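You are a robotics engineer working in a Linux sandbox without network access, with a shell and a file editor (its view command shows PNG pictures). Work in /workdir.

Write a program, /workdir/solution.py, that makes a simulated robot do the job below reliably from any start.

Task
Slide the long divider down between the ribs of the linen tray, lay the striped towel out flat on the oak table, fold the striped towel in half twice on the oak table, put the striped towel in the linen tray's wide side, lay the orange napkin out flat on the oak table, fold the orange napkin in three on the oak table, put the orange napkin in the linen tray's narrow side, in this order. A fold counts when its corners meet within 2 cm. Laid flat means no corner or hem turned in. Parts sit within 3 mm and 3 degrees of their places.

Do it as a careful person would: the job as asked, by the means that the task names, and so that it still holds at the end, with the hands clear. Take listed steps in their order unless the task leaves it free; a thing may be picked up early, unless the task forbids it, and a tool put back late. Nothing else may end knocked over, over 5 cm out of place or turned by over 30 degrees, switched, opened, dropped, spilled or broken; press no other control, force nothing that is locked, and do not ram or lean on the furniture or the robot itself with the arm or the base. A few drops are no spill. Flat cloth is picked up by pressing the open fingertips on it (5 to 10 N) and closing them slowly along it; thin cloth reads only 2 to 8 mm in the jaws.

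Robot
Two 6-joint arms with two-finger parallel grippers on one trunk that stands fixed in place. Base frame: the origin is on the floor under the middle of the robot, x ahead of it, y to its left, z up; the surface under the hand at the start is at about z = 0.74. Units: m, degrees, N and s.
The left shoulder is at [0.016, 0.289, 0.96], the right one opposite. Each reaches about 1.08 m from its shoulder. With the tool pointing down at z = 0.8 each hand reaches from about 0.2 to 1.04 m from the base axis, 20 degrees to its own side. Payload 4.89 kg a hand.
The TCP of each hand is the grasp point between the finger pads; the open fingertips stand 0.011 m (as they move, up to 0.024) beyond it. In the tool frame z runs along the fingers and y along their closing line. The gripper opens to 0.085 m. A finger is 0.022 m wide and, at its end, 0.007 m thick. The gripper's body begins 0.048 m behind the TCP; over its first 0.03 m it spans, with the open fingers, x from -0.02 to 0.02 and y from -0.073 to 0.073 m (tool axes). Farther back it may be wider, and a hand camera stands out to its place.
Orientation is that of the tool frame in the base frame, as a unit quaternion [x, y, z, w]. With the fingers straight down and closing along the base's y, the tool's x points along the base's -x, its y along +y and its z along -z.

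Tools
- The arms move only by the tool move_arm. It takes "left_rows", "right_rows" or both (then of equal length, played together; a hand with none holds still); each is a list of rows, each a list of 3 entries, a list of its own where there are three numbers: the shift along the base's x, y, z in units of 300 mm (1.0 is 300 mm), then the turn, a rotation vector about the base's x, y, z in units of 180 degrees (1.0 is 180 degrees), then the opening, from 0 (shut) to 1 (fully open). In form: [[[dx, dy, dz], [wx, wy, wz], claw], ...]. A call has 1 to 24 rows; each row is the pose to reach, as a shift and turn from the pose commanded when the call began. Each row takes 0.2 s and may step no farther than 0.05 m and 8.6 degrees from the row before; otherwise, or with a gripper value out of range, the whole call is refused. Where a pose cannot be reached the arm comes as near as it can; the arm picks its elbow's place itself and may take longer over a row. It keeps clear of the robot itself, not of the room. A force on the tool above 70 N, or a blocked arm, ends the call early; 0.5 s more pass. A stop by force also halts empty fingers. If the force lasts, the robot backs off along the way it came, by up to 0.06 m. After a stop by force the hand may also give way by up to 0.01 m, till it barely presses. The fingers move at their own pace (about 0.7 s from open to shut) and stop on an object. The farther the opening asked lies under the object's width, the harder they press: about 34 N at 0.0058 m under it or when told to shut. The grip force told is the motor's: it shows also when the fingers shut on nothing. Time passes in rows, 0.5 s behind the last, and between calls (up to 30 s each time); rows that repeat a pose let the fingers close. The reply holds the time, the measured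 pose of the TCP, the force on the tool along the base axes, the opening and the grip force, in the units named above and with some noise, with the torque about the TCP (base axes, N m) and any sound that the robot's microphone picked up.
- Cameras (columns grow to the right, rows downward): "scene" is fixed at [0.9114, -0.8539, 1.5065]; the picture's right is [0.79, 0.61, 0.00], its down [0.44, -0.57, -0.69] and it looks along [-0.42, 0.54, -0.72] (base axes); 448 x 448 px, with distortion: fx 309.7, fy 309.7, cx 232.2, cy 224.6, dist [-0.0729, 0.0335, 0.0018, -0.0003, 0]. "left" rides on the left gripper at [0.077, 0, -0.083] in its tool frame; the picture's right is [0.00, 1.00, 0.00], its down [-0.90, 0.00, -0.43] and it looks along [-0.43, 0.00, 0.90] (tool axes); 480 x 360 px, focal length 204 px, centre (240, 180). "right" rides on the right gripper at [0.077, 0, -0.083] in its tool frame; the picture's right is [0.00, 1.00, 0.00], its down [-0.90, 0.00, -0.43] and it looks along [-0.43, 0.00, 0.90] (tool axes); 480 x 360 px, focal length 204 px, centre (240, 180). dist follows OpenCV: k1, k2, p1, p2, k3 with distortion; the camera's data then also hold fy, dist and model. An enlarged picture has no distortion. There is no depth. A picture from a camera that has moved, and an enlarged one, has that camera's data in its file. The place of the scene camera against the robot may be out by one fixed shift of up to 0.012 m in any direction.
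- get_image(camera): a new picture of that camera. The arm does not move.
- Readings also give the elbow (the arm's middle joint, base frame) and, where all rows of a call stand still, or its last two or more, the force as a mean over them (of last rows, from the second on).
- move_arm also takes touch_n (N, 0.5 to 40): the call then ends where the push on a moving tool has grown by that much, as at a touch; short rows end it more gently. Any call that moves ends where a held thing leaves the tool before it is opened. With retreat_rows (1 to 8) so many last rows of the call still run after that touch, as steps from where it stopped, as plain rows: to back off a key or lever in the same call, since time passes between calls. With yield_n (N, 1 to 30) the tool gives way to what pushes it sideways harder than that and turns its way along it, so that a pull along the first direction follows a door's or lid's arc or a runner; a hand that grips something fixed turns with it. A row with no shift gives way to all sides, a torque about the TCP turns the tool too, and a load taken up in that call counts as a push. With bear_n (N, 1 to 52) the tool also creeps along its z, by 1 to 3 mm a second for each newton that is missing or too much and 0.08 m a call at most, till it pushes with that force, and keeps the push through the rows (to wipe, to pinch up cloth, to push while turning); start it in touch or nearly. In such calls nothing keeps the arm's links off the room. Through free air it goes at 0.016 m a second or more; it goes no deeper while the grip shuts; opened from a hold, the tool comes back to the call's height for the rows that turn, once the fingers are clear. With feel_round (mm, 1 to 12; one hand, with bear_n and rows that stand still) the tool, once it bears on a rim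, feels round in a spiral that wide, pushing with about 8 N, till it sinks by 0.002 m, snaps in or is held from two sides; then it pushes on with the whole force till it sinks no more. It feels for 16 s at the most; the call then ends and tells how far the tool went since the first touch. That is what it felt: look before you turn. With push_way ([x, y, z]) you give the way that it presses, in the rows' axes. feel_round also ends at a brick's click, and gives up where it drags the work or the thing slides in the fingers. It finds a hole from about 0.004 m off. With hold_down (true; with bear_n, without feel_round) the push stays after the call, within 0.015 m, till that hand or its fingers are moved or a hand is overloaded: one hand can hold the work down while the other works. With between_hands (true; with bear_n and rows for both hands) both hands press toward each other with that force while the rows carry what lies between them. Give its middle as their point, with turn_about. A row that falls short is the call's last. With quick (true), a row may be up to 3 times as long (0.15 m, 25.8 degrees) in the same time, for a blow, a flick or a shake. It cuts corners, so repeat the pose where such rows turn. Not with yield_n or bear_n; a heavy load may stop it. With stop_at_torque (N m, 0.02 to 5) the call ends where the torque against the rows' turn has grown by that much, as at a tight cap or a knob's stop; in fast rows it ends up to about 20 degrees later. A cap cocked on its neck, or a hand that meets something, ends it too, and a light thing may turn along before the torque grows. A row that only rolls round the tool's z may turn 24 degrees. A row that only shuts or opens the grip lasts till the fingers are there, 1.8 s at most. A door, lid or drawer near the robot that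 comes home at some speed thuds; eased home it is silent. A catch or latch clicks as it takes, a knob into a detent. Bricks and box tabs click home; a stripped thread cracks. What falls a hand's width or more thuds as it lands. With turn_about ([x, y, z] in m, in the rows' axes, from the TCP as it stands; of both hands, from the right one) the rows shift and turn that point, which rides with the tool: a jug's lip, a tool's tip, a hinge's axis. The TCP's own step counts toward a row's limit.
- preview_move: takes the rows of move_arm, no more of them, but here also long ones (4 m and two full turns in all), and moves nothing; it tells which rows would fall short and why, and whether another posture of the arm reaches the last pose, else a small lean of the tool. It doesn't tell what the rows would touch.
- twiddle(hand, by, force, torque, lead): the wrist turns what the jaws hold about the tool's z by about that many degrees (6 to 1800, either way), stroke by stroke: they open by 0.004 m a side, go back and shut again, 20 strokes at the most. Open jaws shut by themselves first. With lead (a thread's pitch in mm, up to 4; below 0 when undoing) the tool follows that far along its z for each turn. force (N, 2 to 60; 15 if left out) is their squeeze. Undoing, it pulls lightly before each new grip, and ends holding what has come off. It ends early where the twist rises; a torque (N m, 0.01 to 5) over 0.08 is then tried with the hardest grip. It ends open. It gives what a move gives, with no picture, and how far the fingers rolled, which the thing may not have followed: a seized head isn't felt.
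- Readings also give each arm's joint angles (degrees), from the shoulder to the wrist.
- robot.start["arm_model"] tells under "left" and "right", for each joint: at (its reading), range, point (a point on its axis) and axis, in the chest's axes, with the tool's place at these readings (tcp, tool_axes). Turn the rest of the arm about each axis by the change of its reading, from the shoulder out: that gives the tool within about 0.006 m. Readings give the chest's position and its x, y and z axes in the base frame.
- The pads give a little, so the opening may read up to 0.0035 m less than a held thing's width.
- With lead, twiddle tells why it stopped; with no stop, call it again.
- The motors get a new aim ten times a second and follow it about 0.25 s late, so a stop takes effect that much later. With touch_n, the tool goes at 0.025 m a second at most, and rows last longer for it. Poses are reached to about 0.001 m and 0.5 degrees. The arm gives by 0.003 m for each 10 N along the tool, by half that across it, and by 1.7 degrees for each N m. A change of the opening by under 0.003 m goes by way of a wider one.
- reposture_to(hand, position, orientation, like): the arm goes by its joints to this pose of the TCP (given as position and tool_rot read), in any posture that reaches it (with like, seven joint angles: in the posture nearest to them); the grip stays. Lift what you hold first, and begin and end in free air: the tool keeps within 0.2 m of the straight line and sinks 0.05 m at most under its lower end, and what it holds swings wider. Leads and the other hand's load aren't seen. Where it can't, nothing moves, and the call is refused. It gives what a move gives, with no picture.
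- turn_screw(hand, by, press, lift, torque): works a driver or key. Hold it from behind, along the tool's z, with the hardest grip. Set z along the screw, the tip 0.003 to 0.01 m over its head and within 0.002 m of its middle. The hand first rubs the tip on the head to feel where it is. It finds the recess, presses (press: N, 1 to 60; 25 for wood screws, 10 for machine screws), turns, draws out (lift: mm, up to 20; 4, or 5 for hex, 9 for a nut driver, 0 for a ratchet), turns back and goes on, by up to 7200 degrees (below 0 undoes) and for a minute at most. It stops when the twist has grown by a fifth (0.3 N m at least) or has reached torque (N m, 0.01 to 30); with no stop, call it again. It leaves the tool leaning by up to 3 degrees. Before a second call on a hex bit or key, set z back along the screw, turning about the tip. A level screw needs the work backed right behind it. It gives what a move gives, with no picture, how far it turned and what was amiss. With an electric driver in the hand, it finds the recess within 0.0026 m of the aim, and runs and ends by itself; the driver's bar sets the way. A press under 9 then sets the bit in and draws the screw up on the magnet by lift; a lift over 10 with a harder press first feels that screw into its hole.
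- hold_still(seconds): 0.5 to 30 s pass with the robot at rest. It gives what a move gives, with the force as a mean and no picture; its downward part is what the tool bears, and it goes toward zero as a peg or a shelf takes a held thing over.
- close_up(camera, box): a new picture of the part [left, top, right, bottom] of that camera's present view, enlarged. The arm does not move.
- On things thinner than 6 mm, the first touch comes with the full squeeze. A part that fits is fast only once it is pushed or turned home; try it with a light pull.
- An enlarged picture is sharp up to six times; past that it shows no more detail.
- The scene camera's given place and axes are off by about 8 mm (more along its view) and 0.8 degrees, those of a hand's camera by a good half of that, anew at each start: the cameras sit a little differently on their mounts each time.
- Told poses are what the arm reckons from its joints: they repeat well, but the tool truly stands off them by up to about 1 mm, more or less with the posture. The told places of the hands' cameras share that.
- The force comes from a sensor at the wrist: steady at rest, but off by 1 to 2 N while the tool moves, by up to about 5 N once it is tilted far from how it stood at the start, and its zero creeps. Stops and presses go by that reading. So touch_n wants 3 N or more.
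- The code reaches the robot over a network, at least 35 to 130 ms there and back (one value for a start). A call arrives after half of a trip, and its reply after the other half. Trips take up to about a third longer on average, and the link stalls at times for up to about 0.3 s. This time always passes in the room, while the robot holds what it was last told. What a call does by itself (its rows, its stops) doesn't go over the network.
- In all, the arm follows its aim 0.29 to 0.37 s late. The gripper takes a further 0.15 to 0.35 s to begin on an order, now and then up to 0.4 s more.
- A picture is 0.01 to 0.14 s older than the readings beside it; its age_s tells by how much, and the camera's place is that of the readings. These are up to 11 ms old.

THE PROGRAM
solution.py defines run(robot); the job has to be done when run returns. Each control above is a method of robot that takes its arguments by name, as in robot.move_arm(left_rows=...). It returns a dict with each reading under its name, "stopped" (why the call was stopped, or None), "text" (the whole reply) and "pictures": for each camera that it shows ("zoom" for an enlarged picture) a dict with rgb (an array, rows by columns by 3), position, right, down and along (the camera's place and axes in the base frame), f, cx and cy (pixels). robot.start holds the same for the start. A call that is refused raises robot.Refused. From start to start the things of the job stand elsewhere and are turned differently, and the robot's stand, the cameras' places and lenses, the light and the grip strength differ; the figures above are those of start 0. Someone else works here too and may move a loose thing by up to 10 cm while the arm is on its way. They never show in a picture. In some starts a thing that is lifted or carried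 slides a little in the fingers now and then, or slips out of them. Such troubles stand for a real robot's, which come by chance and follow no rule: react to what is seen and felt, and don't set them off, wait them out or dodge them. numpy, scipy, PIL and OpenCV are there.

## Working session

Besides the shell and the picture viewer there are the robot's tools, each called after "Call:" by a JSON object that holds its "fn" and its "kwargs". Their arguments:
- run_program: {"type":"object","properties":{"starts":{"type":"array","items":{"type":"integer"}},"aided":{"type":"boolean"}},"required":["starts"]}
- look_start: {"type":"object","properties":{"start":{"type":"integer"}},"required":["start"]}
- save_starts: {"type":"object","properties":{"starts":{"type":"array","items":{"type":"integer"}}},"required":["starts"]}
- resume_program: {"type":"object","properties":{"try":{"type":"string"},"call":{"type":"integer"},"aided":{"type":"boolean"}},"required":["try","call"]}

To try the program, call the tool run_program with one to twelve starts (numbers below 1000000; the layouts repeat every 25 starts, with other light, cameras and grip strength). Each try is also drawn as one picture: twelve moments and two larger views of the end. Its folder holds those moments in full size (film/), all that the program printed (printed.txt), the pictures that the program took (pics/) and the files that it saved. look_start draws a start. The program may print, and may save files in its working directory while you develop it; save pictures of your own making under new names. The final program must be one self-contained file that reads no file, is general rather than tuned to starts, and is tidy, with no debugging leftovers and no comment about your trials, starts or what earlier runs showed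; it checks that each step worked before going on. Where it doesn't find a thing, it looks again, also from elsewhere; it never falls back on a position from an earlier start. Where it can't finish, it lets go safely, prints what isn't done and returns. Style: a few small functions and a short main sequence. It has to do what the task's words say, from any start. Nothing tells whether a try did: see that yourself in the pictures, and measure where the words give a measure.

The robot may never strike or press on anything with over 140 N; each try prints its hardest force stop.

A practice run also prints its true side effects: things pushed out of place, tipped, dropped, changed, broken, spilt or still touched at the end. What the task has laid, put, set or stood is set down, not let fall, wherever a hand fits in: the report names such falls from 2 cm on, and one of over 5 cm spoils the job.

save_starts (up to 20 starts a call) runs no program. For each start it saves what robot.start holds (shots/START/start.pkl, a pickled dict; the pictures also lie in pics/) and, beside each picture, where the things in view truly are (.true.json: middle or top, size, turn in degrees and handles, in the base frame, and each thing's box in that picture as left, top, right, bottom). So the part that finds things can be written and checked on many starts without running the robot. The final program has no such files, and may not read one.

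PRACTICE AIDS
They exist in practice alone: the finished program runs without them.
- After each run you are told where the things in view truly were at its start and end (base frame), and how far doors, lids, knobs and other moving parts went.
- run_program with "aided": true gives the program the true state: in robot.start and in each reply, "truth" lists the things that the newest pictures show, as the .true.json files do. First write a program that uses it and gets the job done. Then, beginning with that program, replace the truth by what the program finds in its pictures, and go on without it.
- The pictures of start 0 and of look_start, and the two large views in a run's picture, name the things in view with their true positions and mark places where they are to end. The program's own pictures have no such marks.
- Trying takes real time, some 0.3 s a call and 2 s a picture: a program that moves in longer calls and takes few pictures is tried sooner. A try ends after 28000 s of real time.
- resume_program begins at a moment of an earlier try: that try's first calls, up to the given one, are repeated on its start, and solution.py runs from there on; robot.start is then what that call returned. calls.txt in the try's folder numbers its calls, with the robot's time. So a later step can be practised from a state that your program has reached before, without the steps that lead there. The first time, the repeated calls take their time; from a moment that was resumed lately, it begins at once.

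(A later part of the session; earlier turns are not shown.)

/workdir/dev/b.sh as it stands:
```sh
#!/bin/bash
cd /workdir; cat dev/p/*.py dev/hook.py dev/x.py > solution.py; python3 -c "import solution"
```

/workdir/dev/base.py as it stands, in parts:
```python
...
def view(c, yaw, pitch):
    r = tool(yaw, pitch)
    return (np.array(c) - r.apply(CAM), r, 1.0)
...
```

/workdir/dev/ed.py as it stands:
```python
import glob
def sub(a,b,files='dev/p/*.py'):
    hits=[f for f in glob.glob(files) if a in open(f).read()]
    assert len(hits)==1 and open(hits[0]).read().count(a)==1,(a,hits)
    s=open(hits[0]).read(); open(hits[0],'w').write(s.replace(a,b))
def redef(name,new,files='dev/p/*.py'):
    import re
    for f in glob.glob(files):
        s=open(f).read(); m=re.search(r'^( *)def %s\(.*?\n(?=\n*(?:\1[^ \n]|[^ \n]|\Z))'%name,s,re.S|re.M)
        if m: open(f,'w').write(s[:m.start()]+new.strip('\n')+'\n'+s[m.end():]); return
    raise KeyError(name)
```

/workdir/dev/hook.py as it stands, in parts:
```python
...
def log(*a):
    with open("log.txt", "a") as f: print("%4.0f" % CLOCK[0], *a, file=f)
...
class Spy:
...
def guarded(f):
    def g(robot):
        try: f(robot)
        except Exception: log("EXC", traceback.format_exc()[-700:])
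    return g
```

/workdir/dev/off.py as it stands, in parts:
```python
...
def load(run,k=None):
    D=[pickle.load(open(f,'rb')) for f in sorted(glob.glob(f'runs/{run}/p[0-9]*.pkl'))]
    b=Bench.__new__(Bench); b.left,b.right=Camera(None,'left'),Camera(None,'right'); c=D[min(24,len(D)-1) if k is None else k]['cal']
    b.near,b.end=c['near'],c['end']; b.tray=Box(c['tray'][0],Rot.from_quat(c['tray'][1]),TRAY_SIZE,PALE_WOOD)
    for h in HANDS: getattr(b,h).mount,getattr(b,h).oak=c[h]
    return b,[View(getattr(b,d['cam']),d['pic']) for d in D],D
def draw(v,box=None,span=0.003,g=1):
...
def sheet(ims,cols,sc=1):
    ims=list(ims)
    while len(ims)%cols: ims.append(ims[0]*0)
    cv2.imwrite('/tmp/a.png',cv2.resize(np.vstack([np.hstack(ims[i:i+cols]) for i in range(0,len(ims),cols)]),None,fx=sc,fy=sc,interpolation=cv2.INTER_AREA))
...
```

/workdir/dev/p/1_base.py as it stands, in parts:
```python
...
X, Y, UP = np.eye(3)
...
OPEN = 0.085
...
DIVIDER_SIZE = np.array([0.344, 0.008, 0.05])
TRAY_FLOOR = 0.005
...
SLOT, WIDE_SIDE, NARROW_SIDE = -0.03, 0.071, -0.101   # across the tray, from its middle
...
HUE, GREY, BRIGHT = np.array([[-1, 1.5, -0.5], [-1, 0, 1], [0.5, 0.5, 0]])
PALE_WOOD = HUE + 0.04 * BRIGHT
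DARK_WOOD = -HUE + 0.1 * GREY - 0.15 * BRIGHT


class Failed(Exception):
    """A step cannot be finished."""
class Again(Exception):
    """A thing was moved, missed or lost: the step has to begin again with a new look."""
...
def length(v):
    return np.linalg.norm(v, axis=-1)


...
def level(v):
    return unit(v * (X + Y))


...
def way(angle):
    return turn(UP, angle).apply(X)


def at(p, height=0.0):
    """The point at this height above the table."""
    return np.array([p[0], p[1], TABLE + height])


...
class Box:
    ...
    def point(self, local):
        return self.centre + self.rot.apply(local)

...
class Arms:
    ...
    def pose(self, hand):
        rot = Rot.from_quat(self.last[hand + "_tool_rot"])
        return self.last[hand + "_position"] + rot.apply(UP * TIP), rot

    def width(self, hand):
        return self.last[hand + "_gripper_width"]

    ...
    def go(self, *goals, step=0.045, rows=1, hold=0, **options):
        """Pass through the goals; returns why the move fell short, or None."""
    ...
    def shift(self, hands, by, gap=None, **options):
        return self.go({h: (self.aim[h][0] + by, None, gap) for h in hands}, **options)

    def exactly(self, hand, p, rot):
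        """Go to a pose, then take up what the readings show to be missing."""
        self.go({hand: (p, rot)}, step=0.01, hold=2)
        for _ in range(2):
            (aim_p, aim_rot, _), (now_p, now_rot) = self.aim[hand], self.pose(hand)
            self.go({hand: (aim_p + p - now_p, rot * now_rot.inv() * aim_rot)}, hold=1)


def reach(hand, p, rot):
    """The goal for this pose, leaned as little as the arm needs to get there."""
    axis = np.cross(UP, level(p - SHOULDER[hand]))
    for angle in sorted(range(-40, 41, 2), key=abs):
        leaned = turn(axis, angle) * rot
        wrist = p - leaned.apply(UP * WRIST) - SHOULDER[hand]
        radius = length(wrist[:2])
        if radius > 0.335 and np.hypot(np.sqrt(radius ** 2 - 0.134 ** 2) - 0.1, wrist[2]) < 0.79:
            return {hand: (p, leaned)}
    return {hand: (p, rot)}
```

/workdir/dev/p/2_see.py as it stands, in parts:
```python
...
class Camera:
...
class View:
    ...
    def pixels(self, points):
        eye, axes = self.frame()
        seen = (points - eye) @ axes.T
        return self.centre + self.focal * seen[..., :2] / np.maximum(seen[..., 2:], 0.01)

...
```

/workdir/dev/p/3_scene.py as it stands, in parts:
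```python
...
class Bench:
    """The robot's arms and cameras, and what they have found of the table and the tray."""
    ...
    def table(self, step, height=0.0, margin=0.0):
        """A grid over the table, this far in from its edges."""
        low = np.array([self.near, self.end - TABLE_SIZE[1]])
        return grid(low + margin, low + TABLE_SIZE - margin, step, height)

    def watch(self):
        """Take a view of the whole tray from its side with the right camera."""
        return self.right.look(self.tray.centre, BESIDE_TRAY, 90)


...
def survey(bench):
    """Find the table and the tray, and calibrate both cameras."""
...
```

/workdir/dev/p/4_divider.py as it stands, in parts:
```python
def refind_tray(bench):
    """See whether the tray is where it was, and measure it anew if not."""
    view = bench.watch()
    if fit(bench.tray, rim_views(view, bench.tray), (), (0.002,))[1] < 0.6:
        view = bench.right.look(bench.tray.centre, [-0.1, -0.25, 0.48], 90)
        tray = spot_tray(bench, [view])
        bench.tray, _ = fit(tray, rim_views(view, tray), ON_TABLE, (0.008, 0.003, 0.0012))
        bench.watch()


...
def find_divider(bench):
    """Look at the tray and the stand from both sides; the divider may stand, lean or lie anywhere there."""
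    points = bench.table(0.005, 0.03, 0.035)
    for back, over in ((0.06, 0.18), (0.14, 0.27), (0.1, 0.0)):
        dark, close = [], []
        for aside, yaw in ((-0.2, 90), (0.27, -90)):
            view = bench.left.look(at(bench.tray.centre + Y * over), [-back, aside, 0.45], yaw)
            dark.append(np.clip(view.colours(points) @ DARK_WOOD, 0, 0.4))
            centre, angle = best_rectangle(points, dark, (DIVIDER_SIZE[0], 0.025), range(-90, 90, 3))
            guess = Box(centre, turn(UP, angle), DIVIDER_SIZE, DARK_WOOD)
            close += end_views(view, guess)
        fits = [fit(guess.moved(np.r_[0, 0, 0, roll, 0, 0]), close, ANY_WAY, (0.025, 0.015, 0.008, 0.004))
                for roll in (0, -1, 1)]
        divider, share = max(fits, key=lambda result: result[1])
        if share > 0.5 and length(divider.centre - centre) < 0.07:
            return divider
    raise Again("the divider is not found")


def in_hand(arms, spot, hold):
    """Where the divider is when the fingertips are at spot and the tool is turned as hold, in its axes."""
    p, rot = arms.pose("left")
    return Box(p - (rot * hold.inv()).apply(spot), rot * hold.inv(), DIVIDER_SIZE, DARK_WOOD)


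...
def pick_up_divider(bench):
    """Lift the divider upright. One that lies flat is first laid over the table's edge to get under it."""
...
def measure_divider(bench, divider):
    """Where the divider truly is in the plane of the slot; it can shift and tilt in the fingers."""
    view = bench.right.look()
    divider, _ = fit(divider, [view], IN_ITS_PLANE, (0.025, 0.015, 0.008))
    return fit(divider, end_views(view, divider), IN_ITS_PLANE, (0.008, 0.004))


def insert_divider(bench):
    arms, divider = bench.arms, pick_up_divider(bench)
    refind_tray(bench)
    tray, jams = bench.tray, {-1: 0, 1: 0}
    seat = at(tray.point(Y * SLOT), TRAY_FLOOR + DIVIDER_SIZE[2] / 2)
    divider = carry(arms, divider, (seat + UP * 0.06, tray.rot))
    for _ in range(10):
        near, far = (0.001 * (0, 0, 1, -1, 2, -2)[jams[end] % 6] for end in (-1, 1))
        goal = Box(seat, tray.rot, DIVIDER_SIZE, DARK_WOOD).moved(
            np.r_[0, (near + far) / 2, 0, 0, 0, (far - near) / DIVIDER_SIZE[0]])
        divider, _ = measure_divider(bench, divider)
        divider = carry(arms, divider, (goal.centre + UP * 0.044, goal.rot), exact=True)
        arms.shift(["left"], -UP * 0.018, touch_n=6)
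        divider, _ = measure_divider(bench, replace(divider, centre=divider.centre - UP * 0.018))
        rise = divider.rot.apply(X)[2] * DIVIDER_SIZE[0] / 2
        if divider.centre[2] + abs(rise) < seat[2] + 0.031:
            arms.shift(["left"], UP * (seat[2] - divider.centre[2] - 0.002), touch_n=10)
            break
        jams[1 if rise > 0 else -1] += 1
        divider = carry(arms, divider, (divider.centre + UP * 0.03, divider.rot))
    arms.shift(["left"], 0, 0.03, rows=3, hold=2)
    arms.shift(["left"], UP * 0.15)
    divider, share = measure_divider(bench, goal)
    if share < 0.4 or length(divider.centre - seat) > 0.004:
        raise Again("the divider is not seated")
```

View /tmp/a.png

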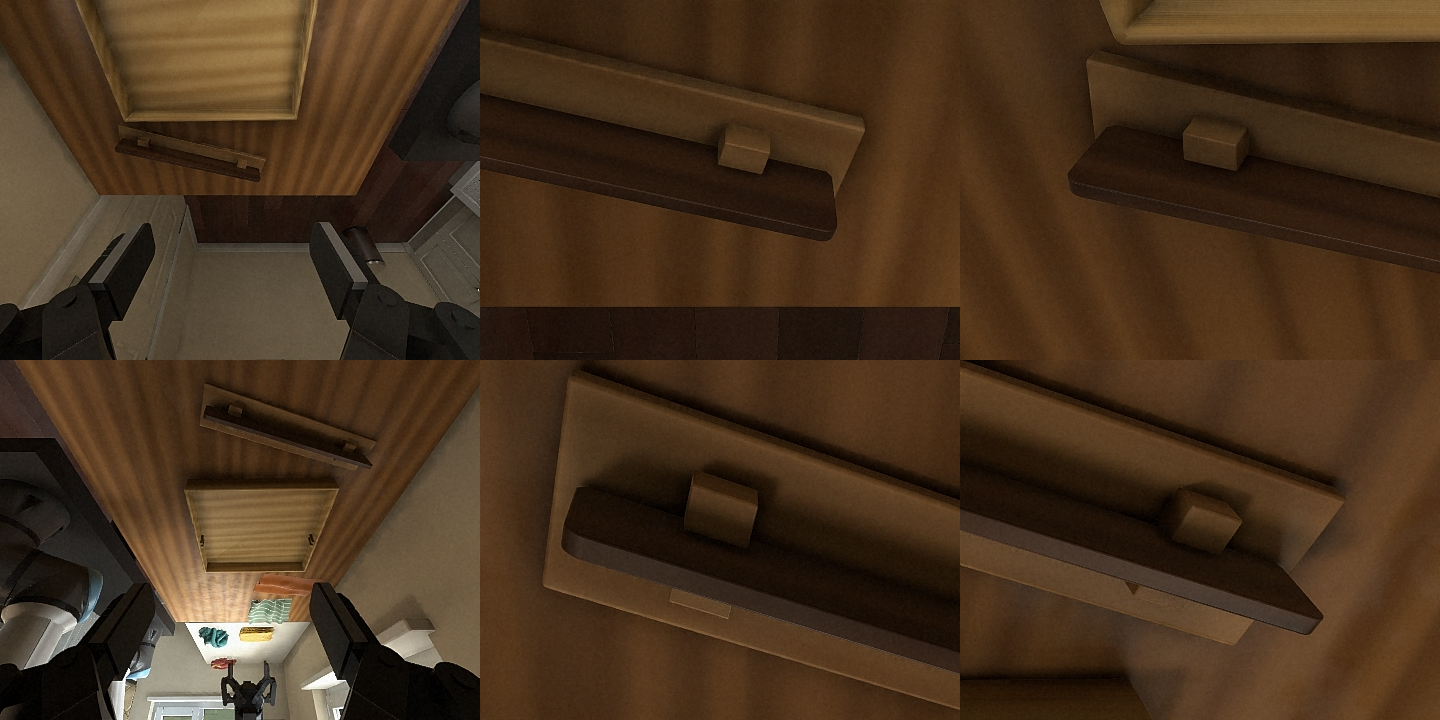

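```bash
cd /workdir && cat > /tmp/e.py <<'EOF'
exec(open('dev/ed.py').read())
s=open('dev/p/1_base.py').read(); a=s.index('\n    def exactly'); b=s.index('\n\ndef reach'); open('dev/p/1_base.py','w').write(s[:a]+s[b:])
sub('''        divider, share = max(fits, key=lambda result: result[1])
''','''        divider, share = max(fits, key=lambda result: result[1] + 0.25 * (result[0].rot.apply(UP)[2] > 0.99))
''')
redef('carry','''
def carry(arms, divider, *places, **options):
    """Bring the held divider through these places (centre, orientation); returns where it then is."""
    p, rot = arms.pose("left")
    spot, hold = divider.rot.inv().apply(p - divider.centre), divider.rot.inv() * rot
    arms.go(*({"left": (centre + turned.apply(spot), turned * hold)} for centre, turned in places),
            step=0.025, **options)
    if arms.width("left") < 0.003:
        raise Again("the divider slipped out of the fingers")
    return in_hand(arms, spot, hold)
''')
redef('insert_divider','''
def insert_divider(bench):
    """Lower the divider in small circles, so that each end finds its way between the ribs."""
    arms, divider = bench.arms, pick_up_divider(bench)
    for radius in (0.0025, 0.003, 0.004, 0.005):
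        tray = refind_tray(bench)
        seat = at(tray.point(Y * SLOT), TRAY_FLOOR + DIVIDER_SIZE[2] / 2)
        divider, _ = measure_divider(bench, carry(arms, divider, (seat + UP * 0.055, tray.rot), hold=2))
        helix = [seat + way(45 * k) * radius + UP * (0.043 - k * 0.0004) for k in range(33)]
        divider = carry(arms, divider, *((p, tray.rot) for p in helix + [seat + UP * 0.028]))
        divider, _ = measure_divider(bench, divider)
        if divider.centre[2] + abs(divider.rot.apply(X * DIVIDER_SIZE / 2)[2]) < seat[2] + 0.033:
            arms.shift(["left"], UP * (seat[2] - divider.centre[2] - 0.003), touch_n=12)
            break
        divider = carry(arms, divider, (seat + UP * 0.06, divider.rot))
    else:
        raise Failed("the divider does not go between the ribs")
    arms.shift(["left"], 0, 0.03, rows=3, hold=2)
    arms.shift(["left"], UP * 0.15)
    divider, share = measure_divider(bench, replace(divider, centre=seat, rot=tray.rot))
    if share < 0.4 or abs(divider.centre - seat)[2] > 0.003:
        raise Again("the divider is not seated")
''')
sub('''        bench.watch()


''','''        bench.watch()
    return bench.tray


''')
EOF
python3 /tmp/e.py; cat > dev/x.py <<'EOF'
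def run(robot):
    b = Bench(Spy(robot)); survey(b)
    for k in range(4):
        try: insert_divider(b); log("SEATED"); break
        except Again as e: log("AGAIN", e); b.arms.shift(["left"], UP * 0.1, OPEN)
run = guarded(run)
EOF
bash dev/b.sh; tail -12 dev/p/3_scene.py; df -h /workdir | tail -1; du -sh runs
```

```text
    wide = [bench.left.look(at([0.55, y]), [0, 0, 0.52], -90) for y in (0.15, 0.42, 0.7)]
    find_table(bench, wide)
    learn_oak(bench, wide)
    poses = ([-0.15, 0.05, 0.46], -90), ([0, 0.05, 0.44], -90), ([-0.07, -0.05, 0.44], 90)
    bench.tray, _ = calibrate(bench.left, spot_tray(bench, wide), ON_TABLE, poses)
    find_table(bench, wide)
    bench.arms.shift(["left"], Y * 0.25)
    seen, views = calibrate(bench.right, bench.tray, ON_TABLE, (([-0.12, -0.1, 0.44], -90), (BESIDE_TRAY, 90)))
    bench.right.offset += bench.tray.centre - seen.centre
    learn_oak(bench, views)


/dev/vda        252G  5.4G   76G   7% /
3.9G	runs
```

Call:
{"fn": "run_program", "kwargs": {"starts": [4,22,1,7,11,13,16,20], "aided": true}}

```text
start 4: the program ran to its end; ended at 80 s after 74 calls; force stops 0; side effects: none; picture: runs/049_start4/film.png
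truly, at the start (base frame, m): linen tray middle [0.746, 0.24, 0.762], turned -91.0 degrees; long divider middle [0.795, 0.512, 0.777], turned 10.0 degrees; striped towel middle [0.93, -0.379, 0.745], its own corners [[0.862, -0.232, 0.741], [0.837, -0.514, 0.741], [1.039, -0.526, 0.741], [1.032, -0.241, 0.741]], 48% lying open; oak table top [0.73, 0.07, 0.74], turned -90.0 degrees; linen tray's wide side top [0.747, 0.311, 0.745], turned -91.0 degrees; orange napkin middle [0.899, -0.093, 0.744], its own corners [[0.763, -0.097, 0.741], [1.018, -0.153, 0.741], [1.043, -0.027, 0.741], [0.78, -0.009, 0.741]], 52% lying open; linen tray's narrow side top [0.745, 0.139, 0.745], turned -91.0 degrees
truly, at the end (base frame, m): linen tray middle [0.748, 0.238, 0.762], turned -91.0 degrees; long divider middle [0.747, 0.208, 0.77], turned -1.0 degrees; striped towel middle [0.93, -0.379, 0.745], its own corners [[0.862, -0.232, 0.741], [0.837, -0.514, 0.741], [1.039, -0.526, 0.741], [1.032, -0.241, 0.741]], 48% lying open; oak table top [0.73, 0.07, 0.74], turned -90.0 degrees; linen tray's wide side top [0.749, 0.309, 0.745], turned -91.0 degrees; orange napkin middle [0.899, -0.093, 0.744], its own corners [[0.763, -0.097, 0.741], [1.018, -0.153, 0.741], [1.043, -0.027, 0.741], [0.78, -0.009, 0.741]], 52% lying open; linen tray's narrow side top [0.747, 0.137, 0.745], turned -91.0 degrees; divider stand middle [0.795, 0.511, 0.755], turned 10.0 degrees

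start 22: the program ran to its end; ended at 82 s after 74 calls; force stops 0; side effects: none; picture: runs/049_start22/film.png
truly, at the start (base frame, m): linen tray middle [0.605, 0.287, 0.762], turned -89.0 degrees; long divider middle [0.656, 0.569, 0.777], turned -16.0 degrees; striped towel middle [0.717, -0.331, 0.745], its own corners [[0.639, -0.19, 0.741], [0.636, -0.474, 0.741], [0.839, -0.468, 0.741], [0.805, -0.183, 0.741]], 48% lying open; oak table top [0.58, 0.12, 0.74], turned -90.0 degrees; linen tray's wide side top [0.605, 0.358, 0.745], turned -89.0 degrees; orange napkin middle [0.76, -0.059, 0.744], its own corners [[0.623, -0.048, 0.741], [0.87, -0.133, 0.741], [0.91, -0.01, 0.741], [0.652, 0.039, 0.741]], 52% lying open; linen tray's narrow side top [0.607, 0.187, 0.745], turned -89.0 degrees; folded yellow t-shirt middle [0.665, -0.655, 0.771], turned -89.0 degrees; folded yellow t-shirt middle [0.675, -0.651, 0.75], turned -91.0 degrees
truly, at the end (base frame, m): linen tray middle [0.605, 0.288, 0.762], turned -89.0 degrees; long divider middle [0.606, 0.259, 0.77], turned 1.0 degrees; striped towel middle [0.717, -0.331, 0.745], its own corners [[0.639, -0.19, 0.741], [0.636, -0.474, 0.741], [0.839, -0.468, 0.741], [0.805, -0.183, 0.741]], 48% lying open; oak table top [0.58, 0.12, 0.74], turned -90.0 degrees; linen tray's wide side top [0.604, 0.359, 0.745], turned -89.0 degrees; orange napkin middle [0.76, -0.059, 0.744], its own corners [[0.623, -0.048, 0.741], [0.87, -0.133, 0.741], [0.91, -0.01, 0.741], [0.652, 0.039, 0.741]], 52% lying open; linen tray's narrow side top [0.607, 0.187, 0.745], turned -89.0 degrees; divider stand middle [0.656, 0.569, 0.755], turned -16.0 degrees

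start 1: the program ran to its end; ended at 110 s after 96 calls; force stops 0; side effects: none; picture: runs/049_start1/film.png
truly, at the start (base frame, m): linen tray middle [0.653, 0.242, 0.762], turned -90.0 degrees; long divider middle [0.711, 0.519, 0.777], turned 11.0 degrees; striped towel middle [0.779, -0.384, 0.745], its own corners [[0.71, -0.237, 0.741], [0.686, -0.52, 0.741], [0.887, -0.532, 0.741], [0.881, -0.245, 0.741]], 48% lying open; oak table top [0.63, 0.07, 0.74], turned -90.0 degrees; linen tray's wide side top [0.653, 0.313, 0.745], turned -90.0 degrees; orange napkin middle [0.841, -0.095, 0.744], its own corners [[0.729, -0.174, 0.741], [0.974, -0.082, 0.741], [0.927, 0.037, 0.741], [0.696, -0.088, 0.741]], 53% lying open; linen tray's narrow side top [0.653, 0.141, 0.745], turned -90.0 degrees; divider stand middle [0.711, 0.519, 0.755], turned 11.0 degrees
truly, at the end (base frame, m): linen tray middle [0.653, 0.243, 0.762], turned -90.0 degrees; long divider middle [0.653, 0.214, 0.77], turned 0.0 degrees; striped towel middle [0.779, -0.384, 0.745], its own corners [[0.71, -0.237, 0.741], [0.686, -0.52, 0.741], [0.887, -0.532, 0.741], [0.881, -0.245, 0.741]], 48% lying open; oak table top [0.63, 0.07, 0.74], turned -90.0 degrees; linen tray's wide side top [0.652, 0.314, 0.745], turned -90.0 degrees; orange napkin middle [0.841, -0.095, 0.744], its own corners [[0.729, -0.174, 0.741], [0.974, -0.082, 0.741], [0.927, 0.037, 0.741], [0.696, -0.088, 0.741]], 53% lying open; linen tray's narrow side top [0.653, 0.142, 0.745], turned -90.0 degrees; divider stand middle [0.711, 0.522, 0.755], turned 11.0 degrees

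start 7: the program ran to its end; ended at 79 s after 74 calls; force stops 0; side effects: none; picture: runs/049_start7/film.png
truly, at the start (base frame, m): linen tray middle [0.711, 0.226, 0.762], turned -96.0 degrees; long divider middle [0.727, 0.478, 0.777], turned 3.0 degrees; striped towel middle [0.834, -0.368, 0.745], its own corners [[0.759, -0.225, 0.741], [0.748, -0.507, 0.741], [0.95, -0.51, 0.741], [0.929, -0.224, 0.741]], 48% lying open; oak table top [0.68, 0.07, 0.74], turned -90.0 degrees; linen tray's wide side top [0.719, 0.296, 0.745], turned -96.0 degrees; orange napkin middle [0.842, -0.115, 0.744], its own corners [[0.716, -0.165, 0.741], [0.973, -0.13, 0.741], [0.955, -0.004, 0.741], [0.702, -0.075, 0.741]], 52% lying open; linen tray's narrow side top [0.7, 0.125, 0.745], turned -96.0 degrees; divider stand middle [0.727, 0.478, 0.755], turned 3.0 degrees
truly, at the end (base frame, m): linen tray middle [0.712, 0.227, 0.762], turned -96.0 degrees; long divider middle [0.709, 0.197, 0.77], turned -6.0 degrees; striped towel middle [0.834, -0.368, 0.745], its own corners [[0.759, -0.225, 0.741], [0.748, -0.507, 0.741], [0.95, -0.51, 0.741], [0.929, -0.224, 0.741]], 48% lying open; oak table top [0.68, 0.07, 0.74], turned -90.0 degrees; linen tray's wide side top [0.72, 0.297, 0.745], turned -96.0 degrees; orange napkin middle [0.842, -0.115, 0.744], its own corners [[0.716, -0.165, 0.741], [0.973, -0.13, 0.741], [0.955, -0.004, 0.741], [0.702, -0.075, 0.741]], 52% lying open; linen tray's narrow side top [0.702, 0.126, 0.745], turned -96.0 degrees; divider stand middle [0.727, 0.479, 0.755], turned 3.0 degrees

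start 11: the program ran to its end; ended at 82 s after 74 calls; force stops 0; side effects: none; picture: runs/049_start11/film.png
truly, at the start (base frame, m): linen tray middle [0.593, 0.337, 0.762], turned -91.0 degrees; long divider middle [0.626, 0.596, 0.777], turned 2.0 degrees; striped towel middle [0.777, -0.282, 0.745], its own corners [[0.708, -0.136, 0.741], [0.687, -0.421, 0.741], [0.89, -0.427, 0.741], [0.875, -0.141, 0.741]], 48% lying open; oak table top [0.58, 0.17, 0.74], turned -90.0 degrees; linen tray's wide side top [0.594, 0.408, 0.745], turned -91.0 degrees; orange napkin middle [0.724, -0.026, 0.744], its own corners [[0.587, -0.043, 0.741], [0.846, -0.077, 0.741], [0.861, 0.052, 0.741], [0.599, 0.048, 0.741]], 52% lying open; linen tray's narrow side top [0.59, 0.236, 0.745], turned -91.0 degrees
truly, at the end (base frame, m): linen tray middle [0.593, 0.338, 0.762], turned -91.0 degrees; long divider middle [0.592, 0.308, 0.77], turned -1.0 degrees; striped towel middle [0.777, -0.282, 0.745], its own corners [[0.708, -0.136, 0.741], [0.687, -0.421, 0.741], [0.89, -0.427, 0.741], [0.875, -0.141, 0.741]], 48% lying open; oak table top [0.58, 0.17, 0.74], turned -90.0 degrees; linen tray's wide side top [0.594, 0.409, 0.745], turned -91.0 degrees; orange napkin middle [0.724, -0.026, 0.744], its own corners [[0.587, -0.043, 0.741], [0.846, -0.077, 0.741], [0.861, 0.052, 0.741], [0.599, 0.048, 0.741]], 52% lying open; linen tray's narrow side top [0.59, 0.237, 0.745], turned -91.0 degrees; divider stand middle [0.626, 0.598, 0.755], turned 2.0 degrees

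start 13: the program ran to its end; ended at 83 s after 74 calls; force stops 0; side effects: none; picture: runs/049_start13/film.png
truly, at the start (base frame, m): linen tray middle [0.689, 0.194, 0.762], turned -90.0 degrees; long divider middle [0.675, 0.433, 0.777], turned 3.0 degrees; striped towel middle [0.827, -0.424, 0.745], its own corners [[0.757, -0.278, 0.741], [0.736, -0.561, 0.741], [0.937, -0.571, 0.741], [0.927, -0.284, 0.741]], 49% lying open; oak table top [0.63, 0.02, 0.74], turned -90.0 degrees; linen tray's wide side top [0.689, 0.265, 0.745], turned -90.0 degrees; orange napkin middle [0.853, -0.177, 0.744], its own corners [[0.72, -0.208, 0.741], [0.981, -0.213, 0.741], [0.981, -0.084, 0.741], [0.721, -0.118, 0.741]], 52% lying open; linen tray's narrow side top [0.688, 0.093, 0.745], turned -90.0 degrees; divider stand middle [0.675, 0.433, 0.755], turned 3.0 degrees
truly, at the end (base frame, m): linen tray middle [0.689, 0.195, 0.762], turned -90.0 degrees; long divider middle [0.689, 0.166, 0.77], turned 0.0 degrees; striped towel middle [0.827, -0.424, 0.745], its own corners [[0.757, -0.278, 0.741], [0.736, -0.561, 0.741], [0.937, -0.571, 0.741], [0.927, -0.284, 0.741]], 49% lying open; oak table top [0.63, 0.02, 0.74], turned -90.0 degrees; linen tray's wide side top [0.689, 0.266, 0.745], turned -90.0 degrees; orange napkin middle [0.853, -0.177, 0.744], its own corners [[0.72, -0.208, 0.741], [0.981, -0.213, 0.741], [0.981, -0.084, 0.741], [0.721, -0.118, 0.741]], 52% lying open; linen tray's narrow side top [0.689, 0.094, 0.745], turned -90.0 degrees; divider stand middle [0.675, 0.436, 0.755], turned 3.0 degrees

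start 16: the program ran to its end; ended at 83 s after 74 calls; force stops 0; side effects: none; picture: runs/049_start16/film.png
truly, at the start (base frame, m): linen tray middle [0.608, 0.237, 0.762], turned -93.0 degrees; long divider middle [0.651, 0.505, 0.777], turned 7.0 degrees; striped towel middle [0.69, -0.384, 0.745], its own corners [[0.62, -0.238, 0.741], [0.598, -0.521, 0.741], [0.799, -0.53, 0.741], [0.79, -0.244, 0.741]], 48% lying open; oak table top [0.58, 0.07, 0.74], turned -90.0 degrees; linen tray's wide side top [0.611, 0.308, 0.745], turned -93.0 degrees; orange napkin middle [0.72, -0.139, 0.744], its own corners [[0.59, -0.184, 0.741], [0.851, -0.162, 0.741], [0.839, -0.035, 0.741], [0.583, -0.091, 0.741]], 52% lying open; linen tray's narrow side top [0.604, 0.136, 0.745], turned -93.0 degrees; folded yellow t-shirt middle [0.665, -0.704, 0.771], turned -89.0 degrees; folded yellow t-shirt middle [0.675, -0.7, 0.75], turned -91.0 degrees
truly, at the end (base frame, m): linen tray middle [0.608, 0.237, 0.762], turned -93.0 degrees; long divider middle [0.606, 0.206, 0.77], turned -3.0 degrees; striped towel middle [0.69, -0.384, 0.745], its own corners [[0.62, -0.238, 0.741], [0.598, -0.521, 0.741], [0.799, -0.53, 0.741], [0.79, -0.244, 0.741]], 48% lying open; oak table top [0.58, 0.07, 0.74], turned -90.0 degrees; linen tray's wide side top [0.611, 0.308, 0.745], turned -93.0 degrees; orange napkin middle [0.72, -0.139, 0.744], its own corners [[0.59, -0.184, 0.741], [0.851, -0.162, 0.741], [0.839, -0.035, 0.741], [0.583, -0.091, 0.741]], 52% lying open; linen tray's narrow side top [0.603, 0.136, 0.745], turned -93.0 degrees; divider stand middle [0.651, 0.505, 0.755], turned 7.0 degrees

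start 20: the program ran to its end; ended at 87 s after 74 calls; force stops 0; side effects: none; picture: runs/049_start20/film.png
truly, at the start (base frame, m): linen tray middle [0.618, 0.273, 0.762], turned -89.0 degrees; long divider middle [0.672, 0.551, 0.777], turned -5.0 degrees; striped towel middle [0.739, -0.319, 0.745], its own corners [[0.665, -0.174, 0.741], [0.65, -0.457, 0.741], [0.852, -0.463, 0.741], [0.837, -0.177, 0.741]], 47% lying open; oak table top [0.58, 0.12, 0.74], turned -90.0 degrees; linen tray's wide side top [0.616, 0.344, 0.745], turned -89.0 degrees; orange napkin middle [0.756, -0.055, 0.744], its own corners [[0.618, -0.064, 0.741], [0.875, -0.114, 0.741], [0.899, 0.012, 0.741], [0.636, 0.027, 0.741]], 52% lying open; linen tray's narrow side top [0.62, 0.172, 0.745], turned -89.0 degrees; folded yellow t-shirt middle [0.665, -0.655, 0.771], turned -89.0 degrees; folded yellow t-shirt middle [0.675, -0.651, 0.75], turned -91.0 degrees
truly, at the end (base frame, m): linen tray middle [0.618, 0.273, 0.762], turned -89.0 degrees; long divider middle [0.618, 0.243, 0.77], turned 1.0 degrees; striped towel middle [0.739, -0.319, 0.745], its own corners [[0.665, -0.174, 0.741], [0.65, -0.457, 0.741], [0.852, -0.463, 0.741], [0.837, -0.177, 0.741]], 47% lying open; oak table top [0.58, 0.12, 0.74], turned -90.0 degrees; linen tray's wide side top [0.616, 0.344, 0.745], turned -89.0 degrees; orange napkin middle [0.756, -0.055, 0.744], its own corners [[0.618, -0.064, 0.741], [0.875, -0.114, 0.741], [0.899, 0.012, 0.741], [0.636, 0.027, 0.741]], 52% lying open; linen tray's narrow side top [0.62, 0.172, 0.745], turned -89.0 degrees; divider stand middle [0.672, 0.551, 0.755], turned -5.0 degrees
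```

```bash
cd /workdir && for s in 4 22 7 11 13 16 20; do echo $s $(grep -E 'SEATED|AGAIN|EXC' runs/049_start$s/log.txt); done; grep -v 'fit T' runs/049_start1/log.txt | cut -c1-110
```

```text
4 80 SEATED
22 81 SEATED
7 79 SEATED
11 82 SEATED
13 82 SEATED
16 83 SEATED
20 86 SEATED
  37 table [240.0,670.8] [0.63, 0.07, 0.74] [0.653, 0.242, 0.762]
  48 fit D 34 4 4 [60.4,307.1,7.2][-0.25,0.27,11.04] 0.85
  48 fit D 34 4 4 [60.7,304.6,-2.6][-43.51,0.1,10.95] 0.59
  48 fit D 34 4 4 [59.0,316.1,-4.3][69.26,1.47,11.87] 0.59
  60 carry [60.2,306.8,60.0][-0.1,0.13,10.89] 7.7
  66 RAISE carry Again('the divider slipped out of the fingers')
  66 AGAIN the divider slipped out of the fingers
  78 fit D 45 4 4 [60.3,308.6,7.6][-0.03,0.16,10.84] 0.84
  78 fit D 45 4 4 [60.9,303.9,0.7][-52.74,0.13,10.82] 0.57
  78 fit D 45 4 4 [58.3,317.7,-4.2][69.6,1.42,11.68] 0.57
  90 carry [60.6,308.9,59.7][-0.32,0.26,10.77] 8.1
  95 carry [0.1,-0.2,54.6][-0.34,0.11,-0.13] 8.1
  95 fit D 51 1 8 [-1.0,-0.2,56.5][-0.34,-0.14,-0.13] 0.96
  95 fit D 53 2 4 [-0.4,-0.2,56.2][-0.34,-0.18,-0.13] 0.95
 104 carry [-0.1,0.2,27.7][-0.11,0.05,-0.02] 8.1
 104 fit D 54 1 8 [0.2,0.2,28.2][-0.11,0.54,-0.02] 0.93
 104 fit D 56 2 4 [0.0,0.2,27.7][-0.11,0.4,-0.02] 0.95
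 106   ! stopped in row 1 (left hand): the force on the tool changed by as much as was asked; the commanded po
 110 fit D 57 1 8 [6.4,-0.0,2.9][-0.0,-0.17,0.0] 0.89
 110 fit D 59 2 4 [6.1,-0.0,2.5][-0.0,-0.14,0.0] 0.87
 110 SEATED
```

```bash
cd /workdir && ls runs/043_start3/ | tr '\n' ' '; ls -d runs/043_*| tr '\n' ' '; python3 -c "
import pickle,glob
d=pickle.load(open(sorted(glob.glob('runs/043_start3/s*_p.pkl'))[0],'rb')); print([x for x in d['truth'] if 'towel' in x['name']])"; grep -n -A12 'def top_view\|def outline' dev/dbg.py | cut -c1-260 | head -40
```

```text
calls.txt film film.png log.txt pics printed.txt s00_rtowed.pkl s00_rtowed.png s01_rc.pkl s01_rc.png s02_rp.pkl s02_rp.png s03_rc.pkl s03_rc.png s04_rp.pkl s04_rp.png s05_rspun.pkl s05_rspun.png s06_rfold1.pkl s06_rfold1.png s07_ltowed.pkl s07_ltowed.png s08_lover.pkl s08_lover.png s09_le1.pkl s09_le1.png s10_le3.pkl s10_le3.png s11_ldown2.pkl s11_ldown2.png s12_lfold2.pkl s12_lfold2.png s13_ltowed.pkl s13_ltowed.png s14_lover.pkl s14_lover.png s15_le1.pkl s15_le1.png s16_le3.pkl s16_le3.png s17_hang.pkl s17_hang.png s18_ltray.pkl s18_ltray.png s19_rntowed.pkl s19_rntowed.png s20_rnp.pkl s20_rnp.png s21_rc.pkl s21_rc.png s22_rp.pkl s22_rp.png s23_rz1.pkl s23_rz1.png s24_rz.pkl s24_rz.png s25_ltowed.pkl s25_ltowed.png s26_lover.pkl s26_lover.png s27_le1.pkl s27_le1.png s28_le3.pkl s28_le3.png s29_hang.pkl s29_hang.png s30_ltray.pkl s30_ltray.png solution.py runs/043_start0 runs/043_start1 runs/043_start11 runs/043_start13 runs/043_start16 runs/043_start2 runs/043_start23 runs/043_start3 runs/043_start4 runs/043_start5 runs/043_start6 runs/043_start9 13:def outline(N): return np.array(KNOWN[N]["corners"])
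14-def grips(b, hs): return " ".join("%s%.1f/%d" % (h[0], b.width(h) * 1000, b.last[h + "_gripper_force"]) for h in hs)
15-def keep(tag, p, rep=None):
16-    cv2.imwrite(f"s{COUNT[0]:02d}_{tag}.png", p["rgb"][..., ::-1])
17-    if rep: pickle.dump(dict(pic=p, truth=rep.get("truth")), open(f"s{COUNT[0]:02d}_{tag}.pkl", "wb"))
18-    COUNT[0] += 1
19-def snap(b, h, tag=""):
20-    rep = b.robot.get_image(camera=h); keep(h[0] + tag, rep["pictures"][h], rep)
21-    KNOWN.update({x["name"]: x for x in (rep.get("truth") or [])})
22-def show(b, tag, c, rad=0.27):
23-    if not hasattr(b, "scene"): b.scene = b.robot.get_image(camera="scene")["pictures"]["scene"]
24-    p = b.scene; d = np.array(c) - p["position"]; z = d @ p["along"]
25-    u, v, r = p["cx"] + p["f"] * (d @ p["right"]) / z, p["cy"] + p["f"] * (d @ p["down"]) / z, p["f"] * rad / z
--
32:def top_view(b, N, tag, line=90):
33-    c = outline(N).mean(0); v = way(line); r = tool(line, -5)
34-    b.go({"left": (at([0.5, c[1] + 0.42], 0.21), tool(-45)), "right": (np.maximum(at(c - v * 0.04, 0.36) + r.apply([-0.077, 0, 0.107]), [0.40, -9, 0]), r, OPEN)})
35-    snap(b, "right", tag)
36-    return report(b, N, tag)
37-def fit(N, tag):
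38-    o = outline(N); log(">", tag + mm(np.linalg.norm(own(N)[:, None, :2] - o[None, :, :2], axis=2).min(1)) + mm(np.linalg.norm(o - np.roll(o, 1, 0), axis=1)))Traceback (most recent call last):
  File "<string>", line 3, in <module>
    d=pickle.load(open(sorted(glob.glob('runs/043_start3/s*_p.pkl'))[0],'rb')); print([x for x in d['truth'] if 'towel' in x['name']])
                       ~~~~~~~~~~~~~~~~~~~~~~~~~~~~~~~~~~~~~~~~~~~~~^^^
IndexError: list index out of range
```

```bash
cd /workdir && for s in 4 22 7 11 13 16 20; do grep 'fit D' runs/049_start$s/log.txt | tail -1; done; python3 -c "
import pickle,glob,cv2,numpy as np
d=pickle.load(open(sorted(glob.glob('runs/043_start3/s*_rp.pkl'))[0],'rb')); print([x for x in d['truth'] if 'towel' in x['name']])
exec(open('dev/off.py').read())
fs=[f for f in sorted(glob.glob('runs/043_start2/s*.png')) if not any(k in f for k in ('le1','le3'))]
ims=[]
for f in fs:
    a=cv2.resize(cv2.imread(f),(480,360)); cv2.putText(a,f.split('/')[-1][:-4],(5,30),0,1,(255,255,255),2); ims.append(a)
sheet(ims[:25],5,0.7)
"
```

```text
  80 fit D 48 2 4 [3.3,-0.0,-1.1][-0.0,-0.32,0.0] 0.86
  81 fit D 48 2 4 [5.4,-0.0,1.2][-0.0,-0.15,0.0] 0.86
  79 fit D 48 2 4 [7.2,-0.0,1.7][0.0,-0.07,0.0] 0.86
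  82 fit D 48 2 4 [0.7,0.0,1.8][-0.0,0.02,0.0] 0.86
  82 fit D 48 2 4 [0.7,0.0,1.7][0.0,0.26,0.0] 0.87
  83 fit D 48 2 4 [-1.3,0.0,-0.9][-0.0,-0.11,0.0] 0.85
  86 fit D 48 2 4 [0.2,-0.0,-0.2][-0.0,0.16,-0.0] 0.86
[{'name': 'striped towel', 'centre': [0.509, -0.092, 0.741], 'corners': [[0.321, 0.063, 0.743], [0.321, -0.228, 0.742], [0.727, -0.233, 0.741], [0.725, 0.042, 0.741]], 'top_z': 0.757, 'own_corners': [[0.356, 0.067, 0.741], [0.357, -0.224, 0.741], [0.727, -0.233, 0.741], [0.725, 0.042, 0.741]], 'lies_open': 0.91}]
```

View /tmp/a.png

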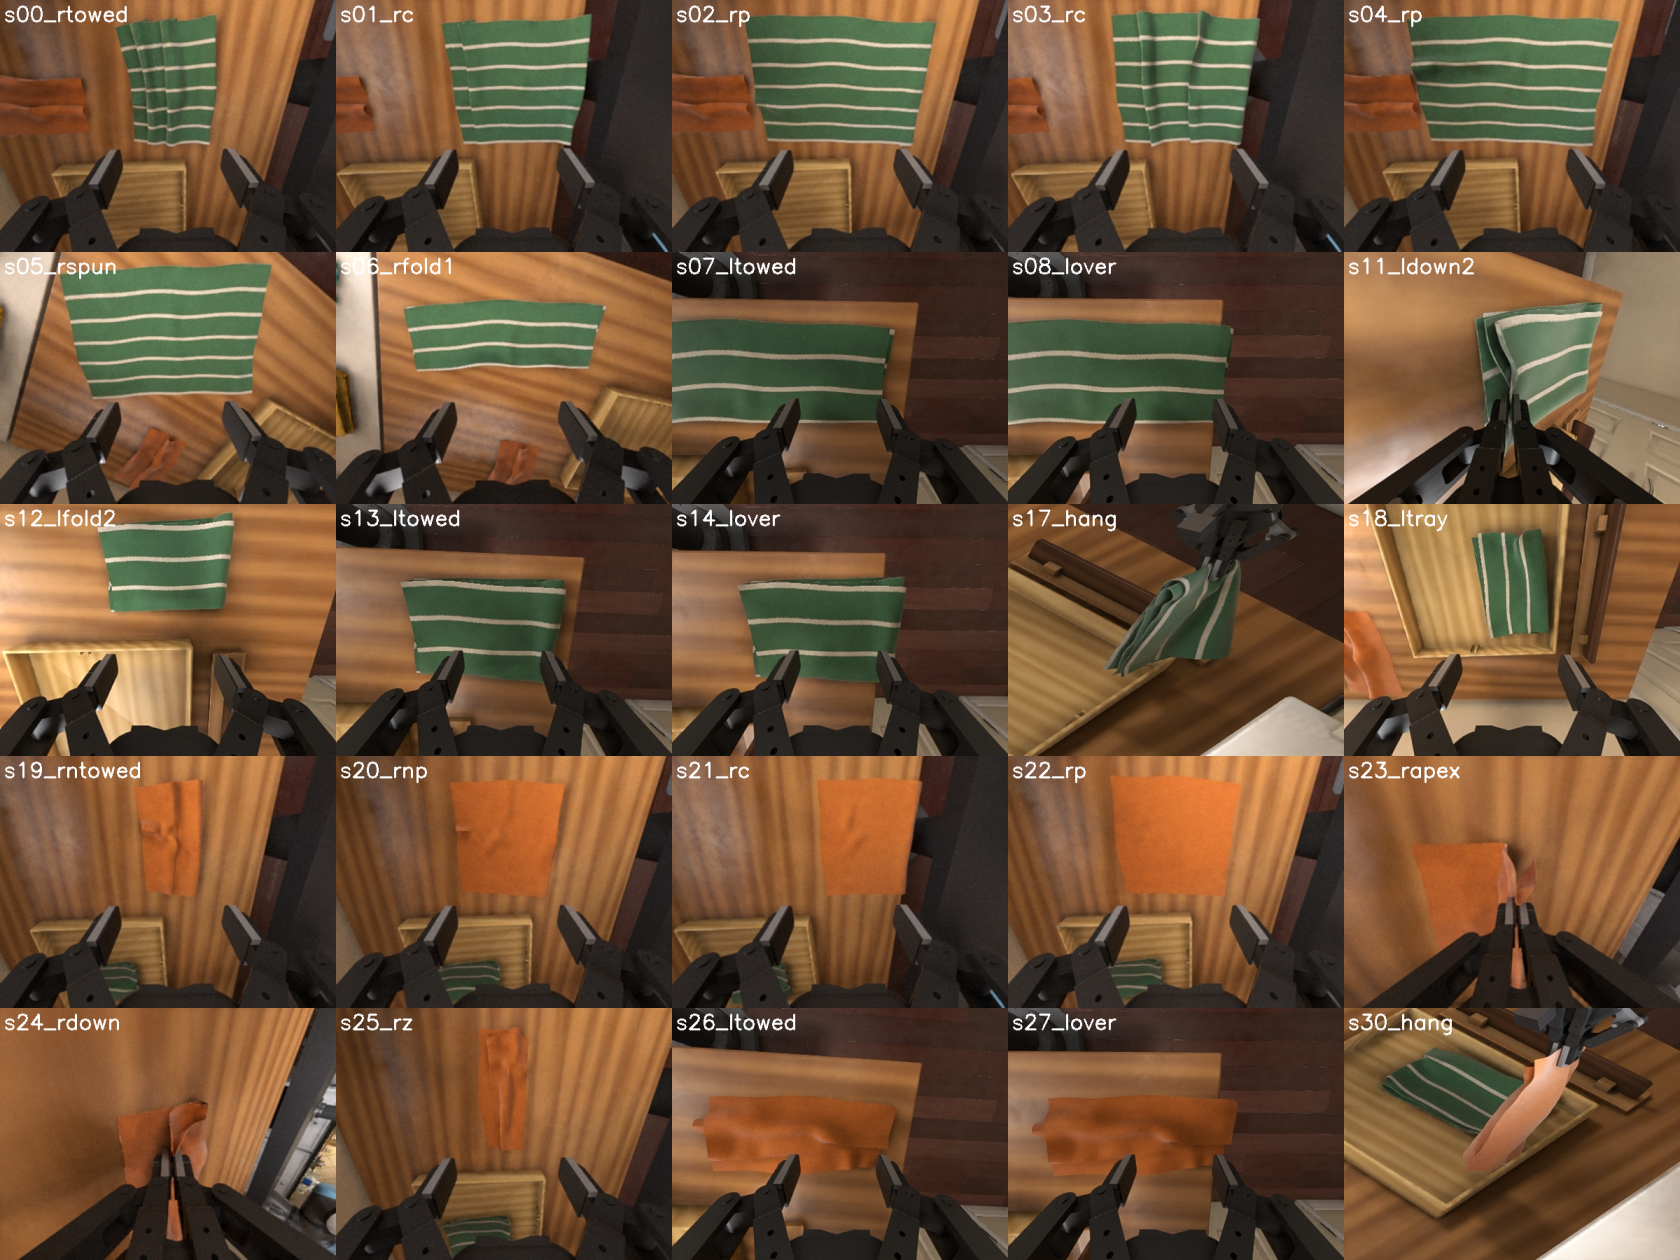

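```bash
cd /workdir && cat > dev/p/5_cloth.py <<'EOF'
# ---------------------------------------------------------------- finding cloth

def disc(radius):
    return cv2.getStructuringElement(cv2.MORPH_ELLIPSE, (2 * radius + 1,) * 2)


def striped(colours):
    """Green, and the white beside it."""
    green = cv2.morphologyEx(np.uint8(colours @ HUE > 0.33), cv2.MORPH_OPEN, disc(1))
    return (colours @ NOT_ORANGE > 0.25) & (cv2.dilate(green, disc(5)) > 0)


def orange(colours):
    return cv2.blur(colours @ NOT_ORANGE, (3, 3)) < -0.145


@dataclass
class Cloth:
    name: str
    pattern: callable
    long: float
    wide: float
    corners: np.ndarray = None   # of its outline, as last seen

    def side(self, direction):
        """The left and right end of the side that faces this way, then those of the opposite side."""
        turns = [np.roll(self.corners, k, 0)[[1, 0, 2, 3]] for k in range(4)]
        return max(turns, key=lambda c: level(c[0] + c[1] - c[2] - c[3]) @ direction)


def largest_patch(mask):
    mask = cv2.morphologyEx(cv2.morphologyEx(np.uint8(mask), cv2.MORPH_OPEN, disc(1)), cv2.MORPH_CLOSE, disc(3))
    contours, _ = cv2.findContours(mask, cv2.RETR_EXTERNAL, cv2.CHAIN_APPROX_NONE)
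    return cv2.drawContours(mask * 0, sorted(contours, key=cv2.contourArea)[-1:], -1, 1, cv2.FILLED) > 0


def outline(bench, view, cloth):
    """The cloth's corners, anticlockwise, and whether all of it is in view."""
    points = bench.table(0.002, 0.003, -0.06)[:-30, 30:]
    colours = view.colours(points)
    mask, bright = cloth.pattern(colours), colours @ BRIGHT
    on_table = (points[..., 0] > bench.near) & (points[..., 1] < bench.end)
    patch = largest_patch(mask & on_table)
    if patch.sum() < 1000:
        return None, False
    patch = largest_patch(mask & (on_table | (bright > np.median(bright[patch]) - 0.35)))
    spots = points[patch]
    angle = cv2.minAreaRect(np.float32(spots[:, :2]))[2]
    corners = np.array([spots[np.argmax(spots @ way(angle + 45 + 90 * k))] for k in range(4)])
    return corners, np.isfinite(bright[cv2.dilate(np.uint8(patch), disc(3)) > 0]).all()
EOF
python3 - <<'EOF'
exec(open('dev/ed.py').read())
sub('DARK_WOOD = -HUE + 0.1 * GREY - 0.15 * BRIGHT\n','DARK_WOOD = -HUE + 0.1 * GREY - 0.15 * BRIGHT\nNOT_ORANGE = HUE + 0.3 * GREY\n')
EOF
cat > dev/t5.py <<'EOF'
exec(open('dev/off.py').read())
import collections
TW=Cloth("striped towel",striped,.448,.29); NP=Cloth("orange napkin",orange,.277,.268)
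R=collections.defaultdict(list); bad=[]
for run in sorted(glob.glob('runs/04[34]_*')):
    fs=sorted(glob.glob(run+'/s*.pkl')); D=[pickle.load(open(f,'rb')) for f in fs]
    tab=[x for d in D for x in d['truth'] or [] if x['name']=='oak table'][0]['top']
    b=Bench.__new__(Bench); b.near,b.end=tab[0]-.39,tab[1]+.6; cams={}
    for f,d in zip(fs,D):
        tag=f.split('_')[-1][:-4]
        if tag in('hang','le1','le3','ldown2','rdown','rLdown','rapex'): continue
        if tag[0] not in cams: cams[tag[0]]=Camera(None,tag[0])
        v=View(cams[tag[0]],d['pic'])
        if not v.camera.oak.any():
            c=v.colours(b.table(0.01,0,0.02)[:,:45] if tag[0]=='r' else b.table(0.005,0,0.002)[:42]).reshape(-1,3); c=c[np.isfinite(c[:,0])]; s=c@NOT_ORANGE
            if tag[0]=='l': c=c[s<np.percentile(s,5)+0.15]
            v.camera.oak=np.median(c,0)
        nap=run.startswith('runs/044') or any('ntowed' in g for g in fs[:fs.index(f)+1]); cl=NP if nap else TW
        t=[x for x in d['truth'] if x['name']==cl.name]
        if not t: continue
        c,whole=outline(b,v,cl); T=np.array(t[0]['corners'])
        e=1 if c is None else length(T[:,None,:2]-c[None,:,:2]).min(1).max()
        R[cl.name[0]+tag].append((e,whole))
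        if e>0.014: bad.append((e,f,v,c,T,whole))
for k,v in R.items():
    e=np.array(v)[:,0]*1000; print(k,len(v),'whole',sum(w for _,w in v),np.percentile(e,[50,90,100]))
bad.sort(key=lambda x:-x[0]); ims=[]
for e,f,v,c,T,w in [x for x in bad if x[5]][:20]:
    a=draw(v)
    for p in v.pixels(T): cv2.circle(a,tuple(p.astype(int)),5,(255,0,0),1)
    if c is not None: cv2.polylines(a,[v.pixels(c).astype(np.int32)],True,(0,255,255))
    cv2.putText(a,f[5:-4]+' %d'%(e*1000),(5,340),0,.7,(255,255,255),2); ims.append(a)
sheet(ims,5,0.7)
EOF
time python3 dev/t5.py
```

```text
srtowed 12 whole 0 [12.3 14.7 14.9]
src 28 whole 0 [22.9 32.9 46.4]
srp 28 whole 0 [17.1 20.4 22. ]
srspun 12 whole 0 [17.8 19.2 22.5]
srfold1 12 whole 12 [11.2 13.6 13.9]
sltowed 24 whole 0 [104.5 152.6 156.1]
slover 24 whole 0 [113.3 149.1 150.9]
slfold2 12 whole 5 [11.3 13.  16.1]
sltray 12 whole 12 [ 9.8 16.1 19.1]
orntowed 24 whole 21 [ 11.  116.7 147.9]
ornp 24 whole 3 [ 61.8 190.  357.7]
orc 88 whole 30 [ 13.5  58.1 146.1]
orp 88 whole 53 [ 52.9 184.  304.1]
orz 12 whole 6 [ 140.7  924.4 1000. ]
oltowed 12 whole 0 [ 220.4 1000.  1000. ]
olover 12 whole 0 [1000. 1000. 1000.]
oltray 12 whole 0 [1000. 1000. 1000.]
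orz1 6 whole 3 [ 88.2 195.9 202.4]
oru 46 whole 46 [ 21.3 214.5 229. ]
orL 6 whole 6 [ 23.4  95.1 105. ]
real	0m18.143s
user	0m14.982s
sys	0m3.466s
```

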